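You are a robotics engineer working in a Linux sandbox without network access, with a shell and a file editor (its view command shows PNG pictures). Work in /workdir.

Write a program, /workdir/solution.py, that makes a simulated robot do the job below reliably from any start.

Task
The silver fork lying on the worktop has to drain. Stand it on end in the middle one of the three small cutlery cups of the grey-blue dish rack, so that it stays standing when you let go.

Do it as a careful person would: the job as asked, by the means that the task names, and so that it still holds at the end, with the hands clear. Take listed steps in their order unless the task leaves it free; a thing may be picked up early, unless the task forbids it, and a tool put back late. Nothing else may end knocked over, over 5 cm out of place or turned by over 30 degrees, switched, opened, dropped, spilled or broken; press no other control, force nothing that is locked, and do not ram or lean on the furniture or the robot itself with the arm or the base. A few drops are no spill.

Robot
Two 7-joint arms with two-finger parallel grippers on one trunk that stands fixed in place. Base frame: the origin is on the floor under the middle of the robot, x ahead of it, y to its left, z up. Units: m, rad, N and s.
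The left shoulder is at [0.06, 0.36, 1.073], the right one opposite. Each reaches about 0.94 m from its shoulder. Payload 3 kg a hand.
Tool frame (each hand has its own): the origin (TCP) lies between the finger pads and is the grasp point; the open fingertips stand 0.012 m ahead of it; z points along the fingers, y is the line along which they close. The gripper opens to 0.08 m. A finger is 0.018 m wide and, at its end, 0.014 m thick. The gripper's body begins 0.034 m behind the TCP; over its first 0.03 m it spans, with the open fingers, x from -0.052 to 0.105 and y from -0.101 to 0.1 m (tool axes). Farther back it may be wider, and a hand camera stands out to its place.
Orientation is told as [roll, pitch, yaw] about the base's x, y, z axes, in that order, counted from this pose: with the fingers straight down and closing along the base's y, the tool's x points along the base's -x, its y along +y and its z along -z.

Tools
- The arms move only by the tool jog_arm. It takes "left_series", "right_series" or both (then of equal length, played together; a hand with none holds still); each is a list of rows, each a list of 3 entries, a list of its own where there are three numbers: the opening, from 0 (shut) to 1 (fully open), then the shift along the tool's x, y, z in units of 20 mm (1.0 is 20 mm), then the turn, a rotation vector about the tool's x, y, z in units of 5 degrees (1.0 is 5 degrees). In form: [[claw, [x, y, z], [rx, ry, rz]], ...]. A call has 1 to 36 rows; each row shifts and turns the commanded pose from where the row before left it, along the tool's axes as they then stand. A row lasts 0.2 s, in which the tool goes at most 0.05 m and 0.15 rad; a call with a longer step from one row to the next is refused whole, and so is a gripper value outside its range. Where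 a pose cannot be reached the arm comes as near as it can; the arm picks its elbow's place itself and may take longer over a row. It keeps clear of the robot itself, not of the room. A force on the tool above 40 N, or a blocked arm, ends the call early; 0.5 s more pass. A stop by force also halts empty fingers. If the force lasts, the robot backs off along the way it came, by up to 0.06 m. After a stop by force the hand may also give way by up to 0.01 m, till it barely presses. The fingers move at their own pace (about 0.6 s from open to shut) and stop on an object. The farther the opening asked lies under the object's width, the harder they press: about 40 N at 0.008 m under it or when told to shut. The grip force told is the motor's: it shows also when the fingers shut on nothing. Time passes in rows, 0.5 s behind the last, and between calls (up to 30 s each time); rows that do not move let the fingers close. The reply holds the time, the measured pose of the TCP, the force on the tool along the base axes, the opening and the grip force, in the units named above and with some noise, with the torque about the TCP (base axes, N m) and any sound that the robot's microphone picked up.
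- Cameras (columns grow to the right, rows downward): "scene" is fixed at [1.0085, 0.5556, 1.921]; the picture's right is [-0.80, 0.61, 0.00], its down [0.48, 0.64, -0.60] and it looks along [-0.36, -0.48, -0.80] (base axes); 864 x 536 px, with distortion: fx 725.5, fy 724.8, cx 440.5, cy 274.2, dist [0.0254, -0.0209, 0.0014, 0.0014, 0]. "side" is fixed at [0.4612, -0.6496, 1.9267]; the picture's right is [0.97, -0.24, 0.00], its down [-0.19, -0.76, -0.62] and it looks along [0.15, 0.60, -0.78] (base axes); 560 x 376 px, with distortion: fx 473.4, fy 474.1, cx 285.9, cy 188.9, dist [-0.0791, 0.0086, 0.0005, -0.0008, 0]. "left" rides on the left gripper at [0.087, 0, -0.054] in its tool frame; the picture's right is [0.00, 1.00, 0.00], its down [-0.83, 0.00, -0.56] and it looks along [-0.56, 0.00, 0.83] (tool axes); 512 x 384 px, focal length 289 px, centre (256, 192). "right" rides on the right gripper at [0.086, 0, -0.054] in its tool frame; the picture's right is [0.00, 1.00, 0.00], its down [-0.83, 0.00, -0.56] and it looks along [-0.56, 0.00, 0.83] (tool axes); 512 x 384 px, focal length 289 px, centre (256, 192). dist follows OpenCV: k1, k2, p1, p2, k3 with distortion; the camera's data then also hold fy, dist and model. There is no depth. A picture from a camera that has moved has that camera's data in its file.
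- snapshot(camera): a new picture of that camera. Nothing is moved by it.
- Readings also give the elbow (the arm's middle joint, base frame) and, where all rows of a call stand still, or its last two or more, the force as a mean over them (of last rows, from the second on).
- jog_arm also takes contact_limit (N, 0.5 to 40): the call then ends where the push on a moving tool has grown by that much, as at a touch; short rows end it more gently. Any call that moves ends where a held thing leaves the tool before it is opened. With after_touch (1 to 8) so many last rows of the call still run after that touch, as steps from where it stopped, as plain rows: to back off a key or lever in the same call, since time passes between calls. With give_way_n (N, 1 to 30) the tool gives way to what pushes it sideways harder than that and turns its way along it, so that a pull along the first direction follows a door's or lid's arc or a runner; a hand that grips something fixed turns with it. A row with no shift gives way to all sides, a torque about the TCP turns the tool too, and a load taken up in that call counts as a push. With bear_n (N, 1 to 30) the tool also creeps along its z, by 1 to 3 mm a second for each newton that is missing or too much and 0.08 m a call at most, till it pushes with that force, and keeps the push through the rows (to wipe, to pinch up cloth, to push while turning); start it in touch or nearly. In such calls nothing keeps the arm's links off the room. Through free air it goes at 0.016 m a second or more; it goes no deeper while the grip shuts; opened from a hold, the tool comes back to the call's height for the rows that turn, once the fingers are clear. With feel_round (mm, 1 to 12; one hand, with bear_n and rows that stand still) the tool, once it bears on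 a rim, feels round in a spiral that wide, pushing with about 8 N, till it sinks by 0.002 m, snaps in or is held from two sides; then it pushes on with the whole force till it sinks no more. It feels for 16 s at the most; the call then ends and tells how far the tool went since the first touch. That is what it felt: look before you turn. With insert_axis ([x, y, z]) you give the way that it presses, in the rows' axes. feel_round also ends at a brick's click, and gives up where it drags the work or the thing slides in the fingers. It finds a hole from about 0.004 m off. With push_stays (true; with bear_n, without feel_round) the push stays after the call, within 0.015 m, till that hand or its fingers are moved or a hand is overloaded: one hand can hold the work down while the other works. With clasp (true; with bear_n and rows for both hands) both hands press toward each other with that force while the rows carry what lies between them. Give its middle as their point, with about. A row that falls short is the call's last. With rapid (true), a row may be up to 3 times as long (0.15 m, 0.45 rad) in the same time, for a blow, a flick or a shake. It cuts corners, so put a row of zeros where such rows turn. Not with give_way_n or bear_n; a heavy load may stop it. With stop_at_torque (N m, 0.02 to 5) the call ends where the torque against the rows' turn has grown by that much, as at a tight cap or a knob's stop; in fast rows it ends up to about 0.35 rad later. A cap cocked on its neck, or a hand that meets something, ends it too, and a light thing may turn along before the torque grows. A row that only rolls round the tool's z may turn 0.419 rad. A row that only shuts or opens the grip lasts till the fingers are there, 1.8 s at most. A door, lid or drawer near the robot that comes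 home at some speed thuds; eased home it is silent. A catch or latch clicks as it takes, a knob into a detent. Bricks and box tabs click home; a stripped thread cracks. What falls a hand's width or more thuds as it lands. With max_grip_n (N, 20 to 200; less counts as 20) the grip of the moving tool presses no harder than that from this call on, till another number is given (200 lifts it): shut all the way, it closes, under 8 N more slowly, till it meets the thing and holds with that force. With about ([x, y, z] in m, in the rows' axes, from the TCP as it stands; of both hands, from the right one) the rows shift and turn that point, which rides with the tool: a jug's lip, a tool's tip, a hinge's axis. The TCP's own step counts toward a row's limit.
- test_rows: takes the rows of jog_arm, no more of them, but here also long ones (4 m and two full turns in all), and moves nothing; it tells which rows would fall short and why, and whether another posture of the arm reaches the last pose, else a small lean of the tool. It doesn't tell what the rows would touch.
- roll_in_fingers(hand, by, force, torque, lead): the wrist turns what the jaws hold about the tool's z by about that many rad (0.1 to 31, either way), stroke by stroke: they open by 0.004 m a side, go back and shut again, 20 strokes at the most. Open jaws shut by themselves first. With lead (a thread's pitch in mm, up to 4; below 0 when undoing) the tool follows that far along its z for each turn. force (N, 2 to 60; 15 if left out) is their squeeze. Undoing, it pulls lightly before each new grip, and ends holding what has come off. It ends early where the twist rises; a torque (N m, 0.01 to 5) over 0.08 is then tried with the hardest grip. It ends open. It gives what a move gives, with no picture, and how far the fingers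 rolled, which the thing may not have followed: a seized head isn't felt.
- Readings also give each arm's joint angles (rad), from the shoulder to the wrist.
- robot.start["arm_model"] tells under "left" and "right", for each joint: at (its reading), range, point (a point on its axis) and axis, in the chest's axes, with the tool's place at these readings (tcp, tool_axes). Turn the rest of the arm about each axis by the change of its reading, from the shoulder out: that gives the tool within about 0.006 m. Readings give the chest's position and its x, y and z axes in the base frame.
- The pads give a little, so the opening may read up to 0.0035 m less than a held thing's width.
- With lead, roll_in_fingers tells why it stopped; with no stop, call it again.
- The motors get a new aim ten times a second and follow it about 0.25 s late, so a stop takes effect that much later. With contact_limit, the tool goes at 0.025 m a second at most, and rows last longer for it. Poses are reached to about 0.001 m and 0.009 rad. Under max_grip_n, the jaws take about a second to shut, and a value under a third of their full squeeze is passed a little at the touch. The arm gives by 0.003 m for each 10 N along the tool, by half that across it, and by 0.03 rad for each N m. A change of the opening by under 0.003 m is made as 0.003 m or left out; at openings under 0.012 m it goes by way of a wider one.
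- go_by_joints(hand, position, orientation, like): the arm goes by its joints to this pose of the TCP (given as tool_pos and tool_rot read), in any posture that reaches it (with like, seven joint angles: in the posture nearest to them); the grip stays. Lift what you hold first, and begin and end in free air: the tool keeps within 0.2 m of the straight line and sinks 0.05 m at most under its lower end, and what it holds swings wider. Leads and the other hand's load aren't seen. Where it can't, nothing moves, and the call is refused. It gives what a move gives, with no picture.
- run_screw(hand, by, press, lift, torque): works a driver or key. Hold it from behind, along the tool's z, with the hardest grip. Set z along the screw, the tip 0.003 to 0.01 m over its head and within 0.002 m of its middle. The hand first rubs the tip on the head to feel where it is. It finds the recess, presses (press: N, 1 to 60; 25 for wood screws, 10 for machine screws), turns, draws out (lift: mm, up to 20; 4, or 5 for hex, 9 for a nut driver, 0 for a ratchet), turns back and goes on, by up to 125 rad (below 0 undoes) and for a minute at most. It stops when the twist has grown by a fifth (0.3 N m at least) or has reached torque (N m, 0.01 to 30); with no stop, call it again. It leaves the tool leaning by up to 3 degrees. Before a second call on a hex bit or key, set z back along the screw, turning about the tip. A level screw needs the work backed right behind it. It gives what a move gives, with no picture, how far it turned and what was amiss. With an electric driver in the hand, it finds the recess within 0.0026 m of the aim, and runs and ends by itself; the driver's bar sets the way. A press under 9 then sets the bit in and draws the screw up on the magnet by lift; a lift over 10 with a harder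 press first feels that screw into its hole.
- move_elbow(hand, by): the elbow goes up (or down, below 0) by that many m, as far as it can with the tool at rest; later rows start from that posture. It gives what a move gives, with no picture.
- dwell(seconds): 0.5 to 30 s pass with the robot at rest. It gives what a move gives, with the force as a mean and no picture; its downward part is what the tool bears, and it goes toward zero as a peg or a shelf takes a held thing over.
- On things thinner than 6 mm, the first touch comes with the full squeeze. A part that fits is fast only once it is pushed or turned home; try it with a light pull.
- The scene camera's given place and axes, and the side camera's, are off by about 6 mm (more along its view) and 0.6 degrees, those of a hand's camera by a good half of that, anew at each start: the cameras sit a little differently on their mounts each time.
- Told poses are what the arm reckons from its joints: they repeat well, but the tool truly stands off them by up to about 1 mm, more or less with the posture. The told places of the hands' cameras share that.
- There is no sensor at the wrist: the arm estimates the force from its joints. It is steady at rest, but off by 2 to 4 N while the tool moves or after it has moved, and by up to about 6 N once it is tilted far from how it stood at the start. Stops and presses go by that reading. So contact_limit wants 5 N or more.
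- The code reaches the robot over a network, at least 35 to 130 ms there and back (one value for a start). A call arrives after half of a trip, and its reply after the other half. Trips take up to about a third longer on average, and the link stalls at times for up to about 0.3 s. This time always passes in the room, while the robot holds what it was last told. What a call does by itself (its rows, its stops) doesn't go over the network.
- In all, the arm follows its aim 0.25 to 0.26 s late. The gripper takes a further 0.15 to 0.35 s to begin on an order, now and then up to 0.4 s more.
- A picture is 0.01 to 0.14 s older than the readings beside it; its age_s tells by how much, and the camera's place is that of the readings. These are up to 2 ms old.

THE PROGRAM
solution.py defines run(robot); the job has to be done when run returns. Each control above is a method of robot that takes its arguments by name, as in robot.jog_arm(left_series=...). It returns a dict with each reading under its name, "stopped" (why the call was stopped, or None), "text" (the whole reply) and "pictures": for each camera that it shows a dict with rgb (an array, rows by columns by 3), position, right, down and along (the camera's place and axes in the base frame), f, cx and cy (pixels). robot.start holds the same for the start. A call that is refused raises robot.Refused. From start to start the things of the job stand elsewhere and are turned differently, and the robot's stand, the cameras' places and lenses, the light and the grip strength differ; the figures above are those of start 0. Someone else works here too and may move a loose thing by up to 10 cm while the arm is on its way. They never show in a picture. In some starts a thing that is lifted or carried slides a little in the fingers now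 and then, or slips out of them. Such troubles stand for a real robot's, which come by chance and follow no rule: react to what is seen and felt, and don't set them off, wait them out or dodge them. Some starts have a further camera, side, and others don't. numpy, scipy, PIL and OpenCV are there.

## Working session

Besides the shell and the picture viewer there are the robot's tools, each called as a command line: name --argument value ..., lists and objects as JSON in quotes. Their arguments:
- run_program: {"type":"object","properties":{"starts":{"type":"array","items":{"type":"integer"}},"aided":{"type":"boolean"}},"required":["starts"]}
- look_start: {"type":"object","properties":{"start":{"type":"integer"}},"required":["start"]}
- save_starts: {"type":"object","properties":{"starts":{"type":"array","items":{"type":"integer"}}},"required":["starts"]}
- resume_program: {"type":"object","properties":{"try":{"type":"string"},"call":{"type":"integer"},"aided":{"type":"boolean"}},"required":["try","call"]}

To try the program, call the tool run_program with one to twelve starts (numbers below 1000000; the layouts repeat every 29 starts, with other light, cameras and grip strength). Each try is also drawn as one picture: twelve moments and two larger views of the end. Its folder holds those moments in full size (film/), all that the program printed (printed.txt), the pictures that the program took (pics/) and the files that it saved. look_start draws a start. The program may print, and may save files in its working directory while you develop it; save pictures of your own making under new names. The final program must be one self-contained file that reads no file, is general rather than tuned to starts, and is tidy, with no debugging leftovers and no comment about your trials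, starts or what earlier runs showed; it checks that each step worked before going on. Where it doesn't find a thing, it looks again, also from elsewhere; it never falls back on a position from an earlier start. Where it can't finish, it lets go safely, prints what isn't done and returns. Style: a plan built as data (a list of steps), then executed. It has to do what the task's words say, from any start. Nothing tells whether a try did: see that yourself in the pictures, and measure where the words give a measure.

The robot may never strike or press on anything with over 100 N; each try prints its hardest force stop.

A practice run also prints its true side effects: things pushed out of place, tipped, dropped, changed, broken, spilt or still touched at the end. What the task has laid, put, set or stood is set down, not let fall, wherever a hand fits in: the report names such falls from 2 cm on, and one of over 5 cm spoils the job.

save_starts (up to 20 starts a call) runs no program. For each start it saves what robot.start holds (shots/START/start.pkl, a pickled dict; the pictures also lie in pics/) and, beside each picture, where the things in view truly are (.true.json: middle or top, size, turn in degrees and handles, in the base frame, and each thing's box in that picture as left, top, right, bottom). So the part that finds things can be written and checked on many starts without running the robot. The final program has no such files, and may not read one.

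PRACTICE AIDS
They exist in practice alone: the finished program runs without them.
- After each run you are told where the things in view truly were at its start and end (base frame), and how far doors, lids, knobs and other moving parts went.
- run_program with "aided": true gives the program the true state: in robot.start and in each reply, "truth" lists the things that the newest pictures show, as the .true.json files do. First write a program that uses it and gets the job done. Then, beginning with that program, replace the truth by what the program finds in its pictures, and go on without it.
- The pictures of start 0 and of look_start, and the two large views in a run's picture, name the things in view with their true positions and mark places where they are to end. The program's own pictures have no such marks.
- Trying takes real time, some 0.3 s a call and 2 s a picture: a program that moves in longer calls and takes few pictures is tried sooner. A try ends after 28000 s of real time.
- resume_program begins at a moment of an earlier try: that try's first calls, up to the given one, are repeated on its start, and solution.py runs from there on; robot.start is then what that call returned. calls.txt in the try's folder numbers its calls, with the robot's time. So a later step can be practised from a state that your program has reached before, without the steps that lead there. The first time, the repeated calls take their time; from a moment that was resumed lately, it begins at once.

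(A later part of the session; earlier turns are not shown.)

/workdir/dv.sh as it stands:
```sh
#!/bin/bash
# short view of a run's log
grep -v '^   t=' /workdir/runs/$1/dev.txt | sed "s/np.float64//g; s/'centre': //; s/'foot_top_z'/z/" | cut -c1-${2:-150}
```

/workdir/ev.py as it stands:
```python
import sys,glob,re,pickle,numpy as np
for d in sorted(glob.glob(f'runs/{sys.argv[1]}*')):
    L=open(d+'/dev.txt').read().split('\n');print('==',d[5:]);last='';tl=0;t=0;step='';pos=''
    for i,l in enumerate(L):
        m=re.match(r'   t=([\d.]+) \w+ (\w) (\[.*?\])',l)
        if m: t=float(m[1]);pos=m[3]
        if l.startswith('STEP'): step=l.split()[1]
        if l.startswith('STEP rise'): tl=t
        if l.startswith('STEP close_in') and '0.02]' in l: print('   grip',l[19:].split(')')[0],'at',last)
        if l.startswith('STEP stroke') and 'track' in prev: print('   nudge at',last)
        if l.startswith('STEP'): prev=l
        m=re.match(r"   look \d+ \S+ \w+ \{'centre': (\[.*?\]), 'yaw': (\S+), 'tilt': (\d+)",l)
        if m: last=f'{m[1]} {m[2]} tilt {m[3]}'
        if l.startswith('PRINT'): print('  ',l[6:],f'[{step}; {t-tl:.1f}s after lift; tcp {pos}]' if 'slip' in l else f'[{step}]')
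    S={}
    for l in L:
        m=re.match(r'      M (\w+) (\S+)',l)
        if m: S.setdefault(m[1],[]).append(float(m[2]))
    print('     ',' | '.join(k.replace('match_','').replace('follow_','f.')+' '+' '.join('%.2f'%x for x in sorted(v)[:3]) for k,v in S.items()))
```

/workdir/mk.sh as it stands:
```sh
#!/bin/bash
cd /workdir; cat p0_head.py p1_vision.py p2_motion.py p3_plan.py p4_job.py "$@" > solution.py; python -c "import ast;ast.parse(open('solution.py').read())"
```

run_program --starts '[108,112,115,118,119,126,133,134]' --aided true

```text
start 108: the program ran to its end; ended at 265 s after 151 calls; force stops 0; side effects: none; picture: runs/026_start108/film.png
truly, at the start (base frame, m): fork middle [0.654, -0.207, 0.911], turned -59.0 degrees; second cutlery cup top [0.648, 0.126, 0.903], turned -90.0 degrees; spoon middle [0.67, -0.35, 0.909], turned 0.0 degrees; waste knob middle [0.649, 0.451, 0.91], turned to 70.0 degrees (shut 0.0, open 70.0); toaster lever middle [0.882, -0.446, 1.011], slid to -0.0 (shut 0.0, open 0.056); toaster middle [0.882, -0.395, 0.993], turned -90.0 degrees; dish rack middle [0.854, 0.132, 0.943], turned -90.0 degrees
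truly, at the end (base frame, m): fork middle [0.668, 0.131, 0.996], turned -175.0 degrees; second cutlery cup top [0.648, 0.127, 0.903], turned -90.0 degrees; dish rack middle [0.854, 0.132, 0.943], turned -90.0 degrees; waste knob middle [0.649, 0.451, 0.91], turned to 70.0 degrees (shut 0.0, open 70.0)
truly, parts that move: waste knob turns from 0 (shut) to 70 (open) degrees: 70 at the start, 70 to 70 on the way, 70 at the end; toaster lever slides from 0 (shut) to 56 (open) mm: -0 at the start, -0 to -0 on the way, -0 at the end; right pan cupboard door turns from 0 (shut) to 88 (open) degrees: 0 at the start, 0 to 0 on the way, 0 at the end
Setback: the fork is no longer where it lay.
Setback: dropped on purpose.
Setback: the fork slipped out of the fingers.
Setback: the fork slipped out of the fingers.
The fork stands in the middle cup.

start 112: the program ran to its end; ended at 231 s after 128 calls; force stops 0; side effects: none; picture: runs/026_start112/film.png
truly, at the start (base frame, m): fork middle [0.607, -0.187, 0.911], turned -71.0 degrees; second cutlery cup top [0.648, 0.126, 0.903], turned -90.0 degrees; spoon middle [0.67, -0.35, 0.909], turned 0.0 degrees; waste knob middle [0.649, 0.451, 0.91], turned to 70.0 degrees (shut 0.0, open 70.0); toaster middle [0.882, -0.395, 0.993], turned -90.0 degrees; dish rack middle [0.854, 0.131, 0.943], turned -90.0 degrees
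truly, at the end (base frame, m): fork middle [0.629, 0.128, 0.997], turned 3.0 degrees; second cutlery cup top [0.648, 0.126, 0.903], turned -90.0 degrees; dish rack middle [0.854, 0.131, 0.943], turned -90.0 degrees; waste knob middle [0.649, 0.451, 0.91], turned to 70.0 degrees (shut 0.0, open 70.0)
truly, parts that move: waste knob turns from 0 (shut) to 70 (open) degrees: 70 at the start, 70 to 70 on the way, 70 at the end; right pan cupboard door turns from 0 (shut) to 88 (open) degrees: 0 at the start, 0 to 0 on the way, 0 at the end
Setback: dropped on purpose.
Setback: dropped on purpose.
The fork stands in the middle cup.

start 115: the program ran to its end; ended at 163 s after 94 calls; force stops 0; side effects: none; picture: runs/026_start115/film.png
truly, at the start (base frame, m): fork middle [0.664, -0.124, 0.911], turned 89.0 degrees; second cutlery cup top [0.698, 0.176, 0.903], turned -90.0 degrees; waste knob middle [0.699, 0.501, 0.91], turned to 70.0 degrees (shut 0.0, open 70.0); spoon middle [0.72, -0.3, 0.909], turned 0.0 degrees; dish rack middle [0.904, 0.181, 0.943], turned -90.0 degrees
truly, at the end (base frame, m): fork middle [0.679, 0.176, 0.996], turned 2.0 degrees; dish rack middle [0.904, 0.181, 0.943], turned -90.0 degrees; waste knob middle [0.699, 0.501, 0.91], turned to 70.0 degrees (shut 0.0, open 70.0)
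truly, parts that move: waste knob turns from 0 (shut) to 70 (open) degrees: 70 at the start, 70 to 70 on the way, 70 at the end; right pan cupboard door turns from 0 (shut) to 88 (open) degrees: 0 at the start, 0 to 0 on the way, 0 at the end
Setback: the fork is no longer where it lay.
Setback: dropped on purpose.
Setback: dropped on purpose.
The fork stands in the middle cup.

start 118: the program ran to its end; ended at 169 s after 98 calls; force stops 0; side effects: none; picture: runs/026_start118/film.png
truly, at the start (base frame, m): fork middle [0.666, -0.216, 0.911], turned 176.0 degrees; second cutlery cup top [0.698, 0.176, 0.903], turned -90.0 degrees; dish rack middle [0.904, 0.181, 0.943], turned -90.0 degrees; waste knob middle [0.699, 0.501, 0.91], turned to 70.0 degrees (shut 0.0, open 70.0); spoon middle [0.72, -0.3, 0.909], turned 0.0 degrees
truly, at the end (base frame, m): fork middle [0.718, 0.181, 0.996], turned -174.0 degrees; second cutlery cup top [0.698, 0.176, 0.903], turned -90.0 degrees; dish rack middle [0.904, 0.181, 0.943], turned -90.0 degrees
truly, parts that move: waste knob turns from 0 (shut) to 70 (open) degrees: 70 at the start, 70 to 70 on the way, 70 at the end; toaster lever slides from 0 (shut) to 56 (open) mm: -0 at the start, -0 to -0 on the way, -0 at the end; browning dial turns from 0 (shut) to 240 (open) degrees: 60 at the start, 60 to 60 on the way, 60 at the end; right pan cupboard door turns from 0 (shut) to 88 (open) degrees: 0 at the start, 0 to 0 on the way, 0 at the end
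Setback: dropped on purpose.
Setback: dropped on purpose.
The fork stands in the middle cup.

start 119: the program ran to its end; ended at 503 s after 232 calls; force stops 0; side effects: none; picture: runs/026_start119/film.png
truly, at the start (base frame, m): fork middle [0.661, 0.009, 0.911], turned -12.0 degrees; second cutlery cup top [0.648, 0.226, 0.903], turned -90.0 degrees; waste knob middle [0.649, 0.551, 0.91], turned to 70.0 degrees (shut 0.0, open 70.0); spoon middle [0.67, -0.25, 0.909], turned 0.0 degrees; dish rack middle [0.854, 0.231, 0.943], turned -90.0 degrees
truly, at the end (base frame, m): fork middle [0.668, 0.226, 0.996], turned 180.0 degrees; second cutlery cup top [0.648, 0.226, 0.903], turned -90.0 degrees; dish rack middle [0.854, 0.231, 0.943], turned -90.0 degrees; waste knob middle [0.649, 0.551, 0.91], turned to 70.0 degrees (shut 0.0, open 70.0)
truly, parts that move: waste knob turns from 0 (shut) to 70 (open) degrees: 70 at the start, 70 to 70 on the way, 70 at the end; right pan cupboard door turns from 0 (shut) to 88 (open) degrees: 0 at the start, 0 to 0 on the way, 0 at the end; left pan cupboard door turns from 0 (shut) to 100 (open) degrees: 0 at the start, 0 to 0 on the way, 0 at the end
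Setback: dropped on purpose.
Setback: the fork is no longer where it lay.
Setback: dropped on purpose.
Setback: the fork slipped out of the fingers.
The fork stands in the middle cup.

start 126: the program ran to its end; ended at 288 s after 163 calls; force stops 0; side effects: none; picture: runs/026_start126/film.png
truly, at the start (base frame, m): fork middle [0.649, -0.073, 0.911], turned -81.0 degrees; second cutlery cup top [0.648, 0.226, 0.903], turned -90.0 degrees; spoon middle [0.67, -0.25, 0.909], turned 0.0 degrees; dish rack middle [0.854, 0.231, 0.943], turned -90.0 degrees; waste knob middle [0.649, 0.551, 0.91], turned to 70.0 degrees (shut 0.0, open 70.0); toaster middle [0.882, -0.295, 0.993], turned -90.0 degrees; toaster lever middle [0.882, -0.347, 1.011], slid to -0.0 (shut 0.0, open 0.056)
truly, at the end (base frame, m): fork middle [0.668, 0.226, 0.996], turned -178.0 degrees; second cutlery cup top [0.648, 0.226, 0.903], turned -90.0 degrees; dish rack middle [0.854, 0.231, 0.943], turned -90.0 degrees; waste knob middle [0.649, 0.551, 0.91], turned to 70.0 degrees (shut 0.0, open 70.0)
truly, parts that move: waste knob turns from 0 (shut) to 70 (open) degrees: 70 at the start, 70 to 70 on the way, 70 at the end; toaster lever slides from 0 (shut) to 56 (open) mm: -0 at the start, -0 to -0 on the way, -0 at the end
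Setback: the fork is no longer where it lay.
Setback: dropped on purpose.
Setback: the fork slipped out of the fingers.
Setback: the fork slipped out of the fingers.
Setback: the fork slipped out of the fingers.
The fork stands in the middle cup.

start 133: the program ran to its end; ended at 243 s after 127 calls; force stops 0; side effects: none; picture: runs/026_start133/film.png
truly, at the start (base frame, m): fork middle [0.756, -0.093, 0.911], turned -10.0 degrees; second cutlery cup top [0.748, 0.226, 0.903], turned -90.0 degrees; spoon middle [0.77, -0.25, 0.909], turned 0.0 degrees; waste knob middle [0.749, 0.551, 0.91], turned to 70.0 degrees (shut 0.0, open 70.0)
truly, at the end (base frame, m): fork middle [0.768, 0.233, 0.996], turned -174.0 degrees; dish rack middle [0.954, 0.231, 0.943], turned -90.0 degrees; waste knob middle [0.749, 0.551, 0.91], turned to 70.0 degrees (shut 0.0, open 70.0)
truly, parts that move: waste knob turns from 0 (shut) to 70 (open) degrees: 70 at the start, 70 to 70 on the way, 70 at the end; right pan cupboard door turns from 0 (shut) to 88 (open) degrees: 0 at the start, 0 to 0 on the way, 0 at the end
Setback: dropped on purpose.
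Setback: dropped on purpose.
The fork stands in the middle cup.

start 134: the program ran to its end; ended at 131 s after 77 calls; force stops 0; side effects: none; picture: runs/026_start134/film.png
truly, at the start (base frame, m): fork middle [0.649, -0.126, 0.911], turned 129.0 degrees; second cutlery cup top [0.698, 0.176, 0.903], turned -90.0 degrees; spoon middle [0.72, -0.3, 0.909], turned 0.0 degrees; toaster middle [0.932, -0.345, 0.993], turned -90.0 degrees; toaster lever middle [0.932, -0.397, 1.011], slid to -0.0 (shut 0.0, open 0.056); waste knob middle [0.699, 0.501, 0.91], turned to 70.0 degrees (shut 0.0, open 70.0); dish rack middle [0.904, 0.181, 0.943], turned -90.0 degrees
truly, at the end (base frame, m): fork middle [0.718, 0.18, 0.996], turned 180.0 degrees; dish rack middle [0.904, 0.181, 0.943], turned -90.0 degrees; waste knob middle [0.699, 0.501, 0.91], turned to 70.0 degrees (shut 0.0, open 70.0)
truly, parts that move: toaster lever slides from 0 (shut) to 56 (open) mm: -0 at the start, -0 to -0 on the way, -0 at the end; waste knob turns from 0 (shut) to 70 (open) degrees: 70 at the start, 70 to 70 on the way, 70 at the end; right pan cupboard door turns from 0 (shut) to 88 (open) degrees: 0 at the start, 0 to 0 on the way, 0 at the end
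Setback: dropped on purpose.
Setback: dropped on purpose.
The fork stands in the middle cup.
```

```bash
cd /workdir && python ev.py 026 | cut -c1-170 | grep -v "stands in"; grep -h DROP runs/026*/dev.txt | tr '\n' ';'; echo; grep -E "STEP (press_on|draw|take_hold)|PRINT|DROP" runs/026_start119/dev.txt | cut -c1-100
```

```text
== 026_start108
   grip (along=-0.03, facing=1, tilt=30 at [0.654, -0.207, 0.911] -59.0 tilt 0
   Setback: the fork is no longer where it lay. [close_in]
   grip (along=-0.03, facing=1, tilt=30 at [0.706, -0.238, 0.911] -59.0 tilt 0
   Setback: dropped on purpose. [carry_to_cup]
   grip (along=0.055, facing=1, tilt=15 at [0.63, -0.128, 0.904] -104.0 tilt 176
   grip (along=-0.045, facing=1, tilt=35 at [0.668, -0.201, 0.902] -105.0 tilt 175
   Setback: the fork slipped out of the fingers. [carry_to_cup; 4.3s after lift; tcp [0.6702, -0.1093, 1.0139]]
   grip (along=-0.02, facing=1, tilt=15 at [0.7, -0.15, 0.911] -94.0 tilt 0
   grip (along=-0.03, facing=1, tilt=30 at [0.681, -0.175, 0.911] -95.0 tilt 0
   Setback: the fork slipped out of the fingers. [lower_into_cup; 18.7s after lift; tcp [0.643, 0.1281, 1.0411]]
      rack 0.76 | toaster 0.86 | fork 0.50 0.52 0.54 | spoon 0.60 0.61 0.62 | f.lying 0.18 0.81 0.81 | f.rack 0.64 0.67 0.67 | f.held 0.81 0.89 0.91 | standing 0.68
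== 026_start112
   grip (along=-0.03, facing=1, tilt=30 at [0.607, -0.187, 0.911] -71.0 tilt 0
   Setback: dropped on purpose. [carry_to_cup]
   grip (along=0.08, facing=1, tilt=15 at [0.579, -0.082, 0.91] -58.0 tilt 0
   grip (along=-0.03, facing=1, tilt=30 at [0.667, -0.2, 0.911] -58.0 tilt 0
   Setback: dropped on purpose. [carry_to_cup]
   grip (along=0.055, facing=1, tilt=15 at [0.641, -0.1, 0.903] -94.0 tilt 175
   grip (along=-0.045, facing=1, tilt=35 at [0.666, -0.202, 0.902] -93.0 tilt 175
      rack 0.75 | toaster 0.82 | fork 0.38 0.38 0.40 | spoon 0.52 0.53 0.53 | f.lying 0.69 0.74 0.74 | f.held 0.72 0.80 0.82 | f.rack 0.67 0.68 0.68 | standing 0.63
== 026_start115
   grip (along=-0.03, facing=1, tilt=30 at [0.664, -0.124, 0.911] 89.0 tilt 0
   Setback: the fork is no longer where it lay. [close_in]
   grip (along=-0.03, facing=1, tilt=30 at [0.714, -0.13, 0.911] 75.0 tilt 0
   Setback: dropped on purpose. [carry_to_cup]
   grip (along=-0.03, facing=1, tilt=30 at [0.706, -0.088, 0.911] 90.0 tilt 0
   Setback: dropped on purpose. [carry_to_cup]
   grip (along=-0.045, facing=1, tilt=35 at [0.676, -0.078, 0.902] 116.0 tilt 175
      rack 0.79 | toaster 0.85 | fork 0.46 0.52 0.53 | spoon 0.55 0.58 0.58 | f.lying 0.03 0.78 0.81 | f.rack 0.62 0.63 0.63 | f.held 0.78 0.88 0.88 | standing 0.57
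== 026_start118
   grip (along=-0.03, facing=1, tilt=25 at [0.666, -0.216, 0.911] 176.0 tilt 0
   Setback: dropped on purpose. [carry_to_cup]
   grip (along=-0.02, facing=1, tilt=15 at [0.699, -0.094, 0.911] 172.0 tilt 0
   grip (along=-0.03, facing=1, tilt=30 at [0.717, -0.122, 0.911] 112.0 tilt 0
   Setback: dropped on purpose. [carry_to_cup]
   grip (along=-0.03, facing=1, tilt=30 at [0.71, -0.094, 0.911] 122.0 tilt 0
      rack 0.78 | toaster 0.88 | fork 0.56 0.60 0.61 | spoon 0.59 0.60 0.61 | f.lying 0.80 0.81 0.83 | f.held 0.75 0.88 0.91 | f.rack 0.63 0.66 0.66 | standing 0.75
== 026_start119
   grip (along=-0.03, facing=1, tilt=30 at [0.677, -0.062, 0.911] 26.0 tilt 0
   Setback: dropped on purpose. [carry_to_cup]
   Setback: the fork is no longer where it lay. [press_on]
   grip (along=-0.03, facing=1, tilt=30 at [0.656, -0.066, 0.911] 32.0 tilt 0
   Setback: dropped on purpose. [carry_to_cup]
   grip (along=-0.03, facing=1, tilt=30 at [0.667, -0.048, 0.911] 26.0 tilt 0
   Setback: the fork slipped out of the fingers. [rise; 1.4s after lift; tcp [0.639, -0.0611, 0.9519]]
   grip (along=-0.03, facing=1, tilt=30 at [0.671, -0.069, 0.911] 40.0 tilt 0
      rack 0.78 | toaster 0.87 | fork 0.19 0.19 0.19 | spoon 0.45 0.53 0.55 | f.lying 0.69 0.72 0.80 | f.rack 0.68 0.68 0.69 | f.held 0.73 0.86 0.87 | standing 0.67
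== 026_start126
   grip (along=-0.03, facing=1, tilt=30 at [0.649, -0.073, 0.911] -81.0 tilt 0
   Setback: the fork is no longer where it lay. [close_in]
   grip (along=-0.03, facing=1, tilt=30 at [0.716, -0.093, 0.911] -75.0 tilt 0
   Setback: dropped on purpose. [carry_to_cup]
   grip (along=-0.02, facing=-1, tilt=15 at [0.722, -0.041, 0.911] -49.0 tilt 0
   grip (along=-0.03, facing=1, tilt=30 at [0.67, -0.104, 0.911] -49.0 tilt 0
   Setback: the fork slipped out of the fingers. [carry_to_cup; 3.3s after lift; tcp [0.6495, -0.0803, 0.9526]]
   grip (along=-0.03, facing=1, tilt=30 at [0.663, -0.096, 0.911] -49.0 tilt 0
   Setback: the fork slipped out of the fingers. [rise; 1.4s after lift; tcp [0.6423, -0.072, 0.9531]]
   grip (along=-0.03, facing=1, tilt=30 at [0.692, -0.094, 0.911] -53.0 tilt 0
   Setback: the fork slipped out of the fingers. [rise; 1.1s after lift; tcp [0.6726, -0.0702, 0.9527]]
   grip (along=-0.03, facing=1, tilt=30 at [0.691, -0.094, 0.911] -51.0 tilt 0
      rack 0.78 | toaster 0.87 | fork 0.51 0.53 0.53 | spoon 0.54 0.55 0.55 | f.lying 0.01 0.79 0.79 | f.rack 0.63 0.66 0.66 | f.held 0.78 0.86 0.87 | standing 0.66
== 026_start133
   grip (along=-0.03, facing=1, tilt=30 at [0.756, -0.093, 0.911] -10.0 tilt 0
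   Setback: dropped on purpose. [carry_to_cup]
   grip (along=-0.03, facing=1, tilt=30 at [0.79, -0.097, 0.911] -37.0 tilt 0
   Setback: dropped on purpose. [carry_to_cup]
   grip (along=-0.02, facing=1, tilt=0 at [0.8, -0.039, 0.911] -43.0 tilt 0
   grip (along=-0.03, facing=1, tilt=30 at [0.768, -0.1, 0.911] -43.0 tilt 0
      rack 0.85 | toaster 0.88 | fork 0.43 0.49 0.49 | spoon 0.57 0.57 0.57 | f.lying 0.76 0.79 0.81 | f.held 0.78 0.85 0.90 | f.rack 0.65 0.68 0.68 | standing 0.80
== 026_start134
   grip (along=-0.03, facing=1, tilt=30 at [0.649, -0.126, 0.911] 129.0 tilt 0
   Setback: dropped on purpose. [carry_to_cup]
   grip (along=-0.03, facing=1, tilt=30 at [0.665, -0.075, 0.911] 141.0 tilt 0
   Setback: dropped on purpose. [carry_to_cup]
   grip (along=-0.045, facing=1, tilt=30 at [0.673, -0.04, 0.911] 144.0 tilt 0
      rack 0.67 | toaster 0.90 | fork 0.58 0.62 0.64 | spoon 0.62 0.62 0.63 | f.lying 0.81 0.83 0.83 | f.held 0.77 0.86 0.88 | f.rack 0.50 0.50 0.50 | standing 0.63
DROP at dy -0.268 low 0.113 pitch 6;DROP at dy -0.238 low 0.128 pitch 9;DROP at dy -0.247 low 0.108 pitch 7;DROP at dy -0.263 low 0.110 pitch 9;DROP at dy -0.250 low 0.105 pitch 3;DROP at dy -0.273 low 0.100 pitch 32;DROP at dy -0.272 low 0.080 pitch 9;DROP at dy -0.206 low 0.117 pitch 9;DROP at dy -0.211 low 0.111 pitch 11;DROP at dy -0.275 low 0.108 pitch 2;DROP at dy -0.244 low 0.112 pitch 4;DROP at dy -0.264 low 0.101 pitch 2;DROP at dy -0.242 low 0.094 pitch 22;DROP at dy -0.206 low 0.094 pitch 21;
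STEP press_on [-0.05, 30, 30]
STEP draw [[0.02, -0.11, 0.0]]
STEP take_hold [Grip(along=-0.03, facing=1, tilt=30)]
DROP at dy -0.206 low 0.117 pitch 9
PRINT Setback: dropped on purpose.
STEP press_on [-0.05, 90, 45]
PRINT Setback: the fork is no longer where it lay.
STEP press_on [-0.03, 60, 45]
STEP draw [[0.02, -0.11, 0.0]]
STEP press_on [-0.05, 30, 30]
STEP draw [[-0.02, -0.11, 0.0]]
STEP take_hold [Grip(along=-0.03, facing=1, tilt=30)]
DROP at dy -0.211 low 0.111 pitch 11
PRINT Setback: dropped on purpose.
STEP press_on [-0.03, 30, 45]
STEP draw [[0.02, -0.11, 0.0]]
STEP take_hold [Grip(along=-0.03, facing=1, tilt=30)]
PRINT Setback: the fork slipped out of the fingers.
STEP press_on [-0.05, 0, 15]
STEP draw [[0.02, -0.03, 0.0]]
STEP take_hold [Grip(along=-0.03, facing=1, tilt=30)]
PRINT The fork stands in the middle cup.
```

```bash
cd /workdir && ./dv.sh 026_start119 150 | grep -A200 "DROP" | grep -E "look|match_fork|follow_lying|PRINT|press_on|DROP" | grep -v left | head -64 | sed 's/ t=-1.0 right//; s/, z: .*//'
```

```text
DROP at dy -0.206 low 0.117 pitch 9
PRINT Setback: dropped on purpose.
   look 12 {[0.677, 0.036, 0.912], 'yaw': 2.0, 'tilt': 9
      M match_fork 0.29 [0.8211, 0.0496, 0.9] -172.1  err 144.5 8.5 -174.1
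      M match_fork 0.31 [0.5729, -0.3164, 0.9102] 117.6 DOWN err -116.3 -348.5 115.6
   look 13 {[0.677, 0.036, 0.912], 'yaw': 2.0, 'tilt': 9
      M match_fork 0.23 [0.8268, 0.0481, 0.9132] -171.5 DOWN err 150.1 6.8 -173.5
      M match_fork 0.19 [0.7388, 0.0356, 0.9102] -171.1 DOWN err 61.8 -2.5 -173.1
   look 14 {[0.677, 0.036, 0.912], 'yaw': 2.0, 'tilt': 9
      M match_fork 0.19 [0.7149, 0.0481, 0.9] -171.6  err 38.3 10.8 -173.6
      M match_fork 0.37 [0.5733, 0.0513, 0.9102] -118.1 DOWN err -103.1 18.9 -120.1
   look 15 {[0.677, 0.036, 0.912], 'yaw': 2.0, 'tilt': 9
      M match_fork 0.44 [0.6728, 0.0467, 0.9] -6.2  err -3.8 10.9 -8.2
STEP press_on [-0.05, 90, 45]
   look 16 {[0.677, 0.036, 0.912], 'yaw': 2.0, 'tilt': 9
      M follow_lying 0.72 [0.6767, 0.0377, 0.9] 2.0  err -0.2 1.7 -0.0 share 0.78
PRINT Setback: the fork is no longer where it lay.
   look 18 {[0.677, 0.036, 0.912], 'yaw': 2.0, 'tilt': 9
      M match_fork 0.25 [0.8218, 0.0491, 0.9] -172.5  err 145.1 8.0 -174.5
      M match_fork 0.31 [0.6732, -0.268, 0.9102] -8.0 DOWN err -14.4 -303.7 -10.0
   look 19 {[0.677, 0.036, 0.912], 'yaw': 2.0, 'tilt': 9
      M match_fork 0.30 [0.8258, 0.0428, 0.9] -174.4  err 148.9 1.6 -176.4
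      M match_fork 0.19 [0.737, 0.0356, 0.9102] -172.7 DOWN err 59.9 -2.5 -174.7
   look 20 {[0.677, 0.036, 0.912], 'yaw': 2.0, 'tilt': 9
      M match_fork 0.20 [0.7154, 0.0476, 0.9] -171.5  err 38.8 10.3 -173.5
      M match_fork 0.39 [0.6697, -0.2665, 0.9102] -6.0 DOWN err -17.8 -302.1 -8.0
   look 21 {[0.677, 0.036, 0.912], 'yaw': 2.0, 'tilt': 9
      M match_fork 0.48 [0.6764, 0.0428, 0.9] -3.0  err -0.4 6.8 -5.0
STEP press_on [-0.03, 60, 45]
   look 22 {[0.677, 0.036, 0.912], 'yaw': 2.0, 'tilt': 9
      M follow_lying 0.69 [0.6763, 0.0369, 0.9] 2.7  err -0.6 1.0 0.7 share 0.78
   look 24 {[0.681, 0.015, 0.911], 'yaw': 9.0, 'tilt': 0
      M match_fork 0.44 [0.6792, 0.0144, 0.9] 9.3  err -1.9 -0.3 0.3
STEP press_on [-0.05, 30, 30]
   look 25 {[0.681, 0.015, 0.911], 'yaw': 9.0, 'tilt': 0
      M follow_lying 0.85 [0.6796, 0.0159, 0.9] 9.5  err -1.2 1.1 0.5 share 0.87
   look 27 {[0.656, -0.066, 0.911], 'yaw': 32.0, 'tilt': 0
      M match_fork 0.54 [0.6544, -0.0654, 0.9] 31.9  err -1.1 1.3 -0.1
   look 28 {[0.656, -0.066, 0.911], 'yaw': 32.0, 'tilt': 0
      M match_fork 0.65 [0.6543, -0.0645, 0.9] 32.0  err -0.6 2.1 0.0
   look 29 {[0.656, -0.066, 0.911], 'yaw': 32.0, 'tilt': 0
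      M follow_lying 0.85 [0.6551, -0.0652, 0.9] 31.8  err -0.3 1.2 -0.2 share 1.00
   look 30 {[0.656, -0.066, 0.911], 'yaw': 32.0, 'tilt': 0
      M follow_lying 0.87 [0.655, -0.0647, 0.9] 31.9  err -0.2 1.6 -0.1 share 0.75
   look 31 {[0.656, -0.066, 0.911], 'yaw': 32.0, 'tilt': 0
      M follow_lying 0.85 [0.6555, -0.0649, 0.9] 32.0  err 0.2 1.2 -0.0 share 0.63
   look 32 {[0.655, -0.065, 0.946], 'yaw': 32.0, 'tilt': 0
DROP at dy -0.211 low 0.111 pitch 11
PRINT Setback: dropped on purpose.
   look 34 {[0.651, 0.036, 0.911], 'yaw': -9.0, 'tilt': 0
      M match_fork 0.44 [0.6499, 0.0355, 0.9] -9.0  err -1.0 -0.7 -0.0
STEP press_on [-0.03, 30, 45]
   look 35 {[0.651, 0.036, 0.911], 'yaw': -9.0, 'tilt': 0
      M follow_lying 0.81 [0.6499, 0.0369, 0.9] -8.7  err -1.2 0.7 0.3 share 0.73
   look 37 {[0.667, -0.048, 0.911], 'yaw': 26.0, 'tilt': 0
      M match_fork 0.50 [0.6647, -0.0486, 0.9] 26.5  err -2.3 0.5 0.5
   look 38 {[0.667, -0.048, 0.911], 'yaw': 26.0, 'tilt': 0
      M match_fork 0.61 [0.665, -0.0475, 0.9] 26.5  err -1.6 1.3 0.5
   look 39 {[0.667, -0.048, 0.911], 'yaw': 26.0, 'tilt': 0
      M follow_lying 0.82 [0.666, -0.0478, 0.9] 26.4  err -0.8 0.7 0.4 share 1.00
   look 40 {[0.667, -0.048, 0.911], 'yaw': 26.0, 'tilt': 0
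      M follow_lying 0.83 [0.6667, -0.0473, 0.9] 26.5  err 0.0 0.8 0.5 share 0.75
   look 41 {[0.667, -0.048, 0.911], 'yaw': 26.0, 'tilt': 0
      M follow_lying 0.81 [0.6661, -0.0481, 0.9] 26.5  err -0.9 0.3 0.5 share 0.63
```

```bash
cd /workdir && ./mk.sh && awk 'length>100{print FILENAME": "FNR": "length}' solution.py; grep -c -E "truth|open\(|pickle" solution.py; cp solution.py final_v2.py; diff final_v1.py final_v2.py | grep -c '^[<>]'; md5sum solution.py
```

```text
0
128
8537c17c3ae93bf8c933bb0f95fdd155  solution.py
```

run_program --starts '[136,137,138,139,140,141,142,143,144,145,146,147]'

```text
start 136: the program ran to its end; ended at 105 s after 63 calls; force stops 0; side effects: none; picture: runs/027_start136/film.png
truly, at the start (base frame, m): fork middle [0.818, -0.119, 0.911], turned 153.0 degrees; second cutlery cup top [0.698, 0.176, 0.903], turned -90.0 degrees; spoon middle [0.72, -0.3, 0.909], turned 0.0 degrees; waste knob middle [0.699, 0.501, 0.91], turned to 70.0 degrees (shut 0.0, open 70.0); dish rack middle [0.904, 0.181, 0.943], turned -90.0 degrees; toaster middle [0.932, -0.345, 0.993], turned -90.0 degrees; toaster lever middle [0.932, -0.397, 1.011], slid to -0.0 (shut 0.0, open 0.056)
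truly, at the end (base frame, m): fork middle [0.718, 0.178, 0.996], turned 179.0 degrees; second cutlery cup top [0.698, 0.176, 0.903], turned -90.0 degrees; dish rack middle [0.904, 0.181, 0.943], turned -90.0 degrees; waste knob middle [0.699, 0.501, 0.91], turned to 70.0 degrees (shut 0.0, open 70.0)
truly, parts that move: waste knob turns from 0 (shut) to 70 (open) degrees: 70 at the start, 70 to 70 on the way, 70 at the end; toaster lever slides from 0 (shut) to 56 (open) mm: -0 at the start, -0 to -0 on the way, -0 at the end
The fork stands in the middle cup.

start 137: the program ran to its end; ended at 64 s after 39 calls; force stops 0; side effects: none; picture: runs/027_start137/film.png
truly, at the start (base frame, m): fork middle [0.654, -0.207, 0.911], turned -59.0 degrees; second cutlery cup top [0.648, 0.126, 0.903], turned -90.0 degrees; spoon middle [0.67, -0.35, 0.909], turned 0.0 degrees; waste knob middle [0.649, 0.451, 0.91], turned to 70.0 degrees (shut 0.0, open 70.0); dish rack middle [0.854, 0.131, 0.943], turned -90.0 degrees
truly, at the end (base frame, m): fork middle [0.668, 0.131, 0.996], turned -174.0 degrees; dish rack middle [0.854, 0.131, 0.943], turned -90.0 degrees
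truly, parts that move: waste knob turns from 0 (shut) to 70 (open) degrees: 70 at the start, 70 to 70 on the way, 70 at the end; toaster lever slides from 0 (shut) to 56 (open) mm: -0 at the start, -0 to -0 on the way, -0 at the end
The fork stands in the middle cup.

start 138: the program ran to its end; ended at 87 s after 50 calls; force stops 0; side effects: none; picture: runs/027_start138/film.png
truly, at the start (base frame, m): fork middle [0.707, -0.166, 0.911], turned 76.0 degrees; second cutlery cup top [0.748, 0.176, 0.903], turned -90.0 degrees; spoon middle [0.77, -0.3, 0.909], turned 0.0 degrees; waste knob middle [0.749, 0.501, 0.91], turned to 70.0 degrees (shut 0.0, open 70.0); dish rack middle [0.954, 0.181, 0.943], turned -90.0 degrees
truly, at the end (base frame, m): fork middle [0.768, 0.178, 0.996], turned -174.0 degrees; second cutlery cup top [0.748, 0.176, 0.903], turned -90.0 degrees; dish rack middle [0.954, 0.181, 0.943], turned -90.0 degrees; waste knob middle [0.749, 0.501, 0.91], turned to 70.0 degrees (shut 0.0, open 70.0)
truly, parts that move: waste knob turns from 0 (shut) to 70 (open) degrees: 70 at the start, 70 to 70 on the way, 70 at the end; toaster lever slides from 0 (shut) to 56 (open) mm: -0 at the start, -0 to -0 on the way, -0 at the end; right pan cupboard door turns from 0 (shut) to 88 (open) degrees: 0 at the start, 0 to 0 on the way, 0 at the end
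Setback: the fork is no longer where it lay.
The fork stands in the middle cup.

start 139: the program ran to its end; ended at 146 s after 80 calls; force stops 0; side effects: none; picture: runs/027_start139/film.png
truly, at the start (base frame, m): fork middle [0.658, -0.095, 0.911], turned -35.0 degrees; second cutlery cup top [0.698, 0.176, 0.903], turned -90.0 degrees; spoon middle [0.72, -0.3, 0.909], turned 0.0 degrees; toaster middle [0.932, -0.345, 0.993], turned -90.0 degrees; waste knob middle [0.699, 0.501, 0.91], turned to 70.0 degrees (shut 0.0, open 70.0)
truly, at the end (base frame, m): fork middle [0.718, 0.181, 0.996], turned -171.0 degrees; dish rack middle [0.904, 0.181, 0.943], turned -90.0 degrees; waste knob middle [0.699, 0.501, 0.91], turned to 70.0 degrees (shut 0.0, open 70.0)
truly, parts that move: waste knob turns from 0 (shut) to 70 (open) degrees: 70 at the start, 70 to 70 on the way, 70 at the end
Setback: the fork slipped out of the fingers.
The fork stands in the middle cup.

start 140: the program ran to its end; ended at 155 s after 85 calls; force stops 0; side effects: none; picture: runs/027_start140/film.png
truly, at the start (base frame, m): fork middle [0.726, -0.152, 0.911], turned 177.0 degrees; second cutlery cup top [0.648, 0.176, 0.903], turned -90.0 degrees; spoon middle [0.67, -0.3, 0.909], turned 0.0 degrees; toaster middle [0.882, -0.345, 0.993], turned -90.0 degrees; toaster lever middle [0.882, -0.397, 1.011], slid to -0.0 (shut 0.0, open 0.056); dish rack middle [0.854, 0.181, 0.943], turned -90.0 degrees; waste knob middle [0.649, 0.501, 0.91], turned to 70.0 degrees (shut 0.0, open 70.0)
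truly, at the end (base frame, m): fork middle [0.668, 0.181, 0.996], turned -175.0 degrees; dish rack middle [0.854, 0.181, 0.943], turned -90.0 degrees
truly, parts that move: toaster lever slides from 0 (shut) to 56 (open) mm: -0 at the start, -0 to -0 on the way, -0 at the end; waste knob turns from 0 (shut) to 70 (open) degrees: 70 at the start, 70 to 70 on the way, 70 at the end; right pan cupboard door turns from 0 (shut) to 88 (open) degrees: 0 at the start, 0 to 0 on the way, 0 at the end
Setback: the fork is no longer where it lay.
The fork stands in the middle cup.

start 141: the program ran to its end; ended at 64 s after 39 calls; force stops 0; side effects: none; picture: runs/027_start141/film.png
truly, at the start (base frame, m): fork middle [0.607, -0.187, 0.911], turned -71.0 degrees; second cutlery cup top [0.648, 0.126, 0.903], turned -90.0 degrees; spoon middle [0.67, -0.35, 0.909], turned 0.0 degrees; toaster middle [0.882, -0.395, 0.993], turned -90.0 degrees; toaster lever middle [0.882, -0.446, 1.011], slid to -0.0 (shut 0.0, open 0.056); dish rack middle [0.854, 0.132, 0.943], turned -90.0 degrees; waste knob middle [0.649, 0.451, 0.91], turned to 70.0 degrees (shut 0.0, open 70.0)
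truly, at the end (base frame, m): fork middle [0.668, 0.128, 0.996], turned -177.0 degrees; second cutlery cup top [0.648, 0.126, 0.903], turned -90.0 degrees; dish rack middle [0.854, 0.131, 0.943], turned -90.0 degrees; waste knob middle [0.649, 0.451, 0.91], turned to 70.0 degrees (shut 0.0, open 70.0)
truly, parts that move: toaster lever slides from 0 (shut) to 56 (open) mm: -0 at the start, -0 to -0 on the way, -0 at the end; waste knob turns from 0 (shut) to 70 (open) degrees: 70 at the start, 70 to 70 on the way, 70 at the end
The fork stands in the middle cup.

start 142: the program ran to its end; ended at 105 s after 61 calls; force stops 0; side effects: none; picture: runs/027_start142/film.png
truly, at the start (base frame, m): fork middle [0.7, -0.151, 0.911], turned -64.0 degrees; second cutlery cup top [0.698, 0.126, 0.903], turned -90.0 degrees; spoon middle [0.72, -0.35, 0.909], turned 0.0 degrees; waste knob middle [0.699, 0.451, 0.91], turned to 70.0 degrees (shut 0.0, open 70.0); dish rack middle [0.904, 0.131, 0.943], turned -90.0 degrees
truly, at the end (base frame, m): fork middle [0.718, 0.131, 0.996], turned -176.0 degrees; dish rack middle [0.904, 0.131, 0.943], turned -90.0 degrees; waste knob middle [0.699, 0.451, 0.91], turned to 70.0 degrees (shut 0.0, open 70.0)
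truly, parts that move: waste knob turns from 0 (shut) to 70 (open) degrees: 70 at the start, 70 to 70 on the way, 70 at the end; toaster lever slides from 0 (shut) to 56 (open) mm: -0 at the start, -0 to -0 on the way, -0 at the end
The fork stands in the middle cup.

start 143: the program ran to its end; ended at 696 s after 359 calls; force stops 0; side effects: none; picture: runs/027_start143/film.png
truly, at the start (base frame, m): fork middle [0.741, -0.17, 0.911], turned 71.0 degrees; second cutlery cup top [0.648, 0.176, 0.903], turned -90.0 degrees; spoon middle [0.67, -0.3, 0.909], turned 0.0 degrees; toaster middle [0.882, -0.345, 0.993], turned -90.0 degrees; toaster lever middle [0.882, -0.397, 1.011], slid to -0.0 (shut 0.0, open 0.056); dish rack middle [0.854, 0.181, 0.943], turned -90.0 degrees; waste knob middle [0.649, 0.501, 0.91], turned to 70.0 degrees (shut 0.0, open 70.0)
truly, at the end (base frame, m): fork middle [0.668, 0.18, 0.996], turned -174.0 degrees; second cutlery cup top [0.648, 0.176, 0.903], turned -90.0 degrees; dish rack middle [0.854, 0.181, 0.943], turned -90.0 degrees; waste knob middle [0.649, 0.501, 0.91], turned to 70.0 degrees (shut 0.0, open 70.0)
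truly, parts that move: toaster lever slides from 0 (shut) to 56 (open) mm: -0 at the start, -0 to -0 on the way, -0 at the end; waste knob turns from 0 (shut) to 70 (open) degrees: 70 at the start, 70 to 70 on the way, 70 at the end
Setback: the fork slipped out of the fingers.
Setback: the fork slipped out of the fingers.
Setback: the fork slipped out of the fingers.
Setback: the fork slipped out of the fingers.
Setback: the fork slipped out of the fingers.
Setback: the fork slipped out of the fingers.
The fork stands in the middle cup.

start 144: the program ran to its end; ended at 864 s after 289 calls; force stops 0; side effects: none; picture: runs/027_start144/film.png
truly, at the start (base frame, m): fork middle [0.664, -0.124, 0.911], turned 89.0 degrees; second cutlery cup top [0.698, 0.176, 0.903], turned -90.0 degrees; spoon middle [0.72, -0.3, 0.909], turned 0.0 degrees; waste knob middle [0.699, 0.501, 0.91], turned to 70.0 degrees (shut 0.0, open 70.0); dish rack middle [0.904, 0.181, 0.943], turned -90.0 degrees; toaster middle [0.932, -0.345, 0.993], turned -90.0 degrees
truly, at the end (base frame, m): fork middle [0.683, -0.119, 0.911], turned 69.0 degrees; second cutlery cup top [0.698, 0.176, 0.903], turned -90.0 degrees; spoon middle [0.72, -0.3, 0.909], turned 0.0 degrees; dish rack middle [0.904, 0.181, 0.943], turned -90.0 degrees; waste knob middle [0.699, 0.501, 0.91], turned to 70.0 degrees (shut 0.0, open 70.0); toaster middle [0.932, -0.345, 0.993], turned -90.0 degrees; toaster lever middle [0.932, -0.397, 1.011], slid to -0.0 (shut 0.0, open 0.056)
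truly, parts that move: waste knob turns from 0 (shut) to 70 (open) degrees: 70 at the start, 70 to 70 on the way, 70 at the end; toaster lever slides from 0 (shut) to 56 (open) mm: -0 at the start, -0 to -0 on the way, -0 at the end; right pan cupboard door turns from 0 (shut) to 88 (open) degrees: 0 at the start, 0 to 0 on the way, 0 at the end
Setback: the fork is no longer where it lay.
Setback: the fork slipped out of the fingers.
Setback: the fork slipped out of the fingers.
Setback: the fork is no longer where it lay.
Setback: the fork is no longer where it lay.
Setback: the fork is no longer where it lay.
Setback: the fork is no longer where it lay.
Setback: the fork is no longer where it lay.
Setback: the fork is no longer where it lay.
Setback: the fork is no longer where it lay.
Setback: the fork is no longer where it lay.
Setback: the fork is no longer where it lay.
Setback: the fork is no longer where it lay.
Setback: the fork is no longer where it lay.
Setback: the fork is no longer where it lay.
Setback: the fork is no longer where it lay.
Setback: the fork is no longer where it lay.
Setback: the fork is no longer where it lay.
Setback: the fork is no longer where it lay.
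Setback: the fork is no longer where it lay.
Setback: the fork is no longer where it lay.
Setback: the fork is no longer where it lay.
Setback: the fork is no longer where it lay.
Not done: the fork is not seen standing in the middle cup.

start 145: the program ran to its end; ended at 94 s after 57 calls; force stops 0; side effects: none; picture: runs/027_start145/film.png
truly, at the start (base frame, m): fork middle [0.714, -0.128, 0.911], turned 91.0 degrees; second cutlery cup top [0.748, 0.176, 0.903], turned -90.0 degrees; spoon middle [0.77, -0.3, 0.909], turned 0.0 degrees; dish rack middle [0.954, 0.182, 0.943], turned -90.0 degrees; waste knob middle [0.749, 0.501, 0.91], turned to 70.0 degrees (shut 0.0, open 70.0); toaster middle [0.982, -0.345, 0.993], turned -90.0 degrees; toaster lever middle [0.982, -0.396, 1.011], slid to -0.0 (shut 0.0, open 0.056)
truly, at the end (base frame, m): fork middle [0.768, 0.181, 0.996], turned -175.0 degrees; dish rack middle [0.954, 0.182, 0.943], turned -90.0 degrees; waste knob middle [0.749, 0.501, 0.91], turned to 70.0 degrees (shut 0.0, open 70.0)
truly, parts that move: waste knob turns from 0 (shut) to 70 (open) degrees: 70 at the start, 70 to 70 on the way, 70 at the end; toaster lever slides from 0 (shut) to 56 (open) mm: -0 at the start, -0 to -0 on the way, -0 at the end; right pan cupboard door turns from 0 (shut) to 88 (open) degrees: 0 at the start, 0 to 0 on the way, 0 at the end
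Setback: the fork slipped out of the fingers.
The fork stands in the middle cup.

start 146: the program ran to its end; ended at 60 s after 37 calls; force stops 0; side effects: none; picture: runs/027_start146/film.png
truly, at the start (base frame, m): fork middle [0.611, -0.04, 0.911], turned 124.0 degrees; second cutlery cup top [0.648, 0.226, 0.903], turned -90.0 degrees; spoon middle [0.67, -0.25, 0.909], turned 0.0 degrees; waste knob middle [0.649, 0.551, 0.91], turned to 70.0 degrees (shut 0.0, open 70.0); toaster middle [0.882, -0.295, 0.993], turned -90.0 degrees; dish rack middle [0.854, 0.231, 0.943], turned -90.0 degrees
truly, at the end (base frame, m): fork middle [0.668, 0.228, 0.996], turned -175.0 degrees; second cutlery cup top [0.648, 0.226, 0.903], turned -90.0 degrees; dish rack middle [0.854, 0.231, 0.943], turned -90.0 degrees
truly, parts that move: waste knob turns from 0 (shut) to 70 (open) degrees: 70 at the start, 70 to 70 on the way, 70 at the end
The fork stands in the middle cup.

start 147: the program ran to its end; ended at 57 s after 37 calls; force stops 0; side effects: none; picture: runs/027_start147/film.png
truly, at the start (base frame, m): fork middle [0.666, -0.216, 0.911], turned 176.0 degrees; second cutlery cup top [0.698, 0.176, 0.903], turned -90.0 degrees; spoon middle [0.72, -0.3, 0.909], turned 0.0 degrees; toaster middle [0.932, -0.345, 0.993], turned -90.0 degrees; dish rack middle [0.904, 0.182, 0.943], turned -90.0 degrees; waste knob middle [0.699, 0.501, 0.91], turned to 70.0 degrees (shut 0.0, open 70.0)
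truly, at the end (base frame, m): fork middle [0.718, 0.179, 0.996], turned -175.0 degrees; second cutlery cup top [0.698, 0.177, 0.903], turned -90.0 degrees; dish rack middle [0.904, 0.182, 0.943], turned -90.0 degrees
truly, parts that move: waste knob turns from 0 (shut) to 70 (open) degrees: 70 at the start, 70 to 70 on the way, 70 at the end; right pan cupboard door turns from 0 (shut) to 88 (open) degrees: 0 at the start, 0 to 0 on the way, 0 at the end
The fork stands in the middle cup.
```

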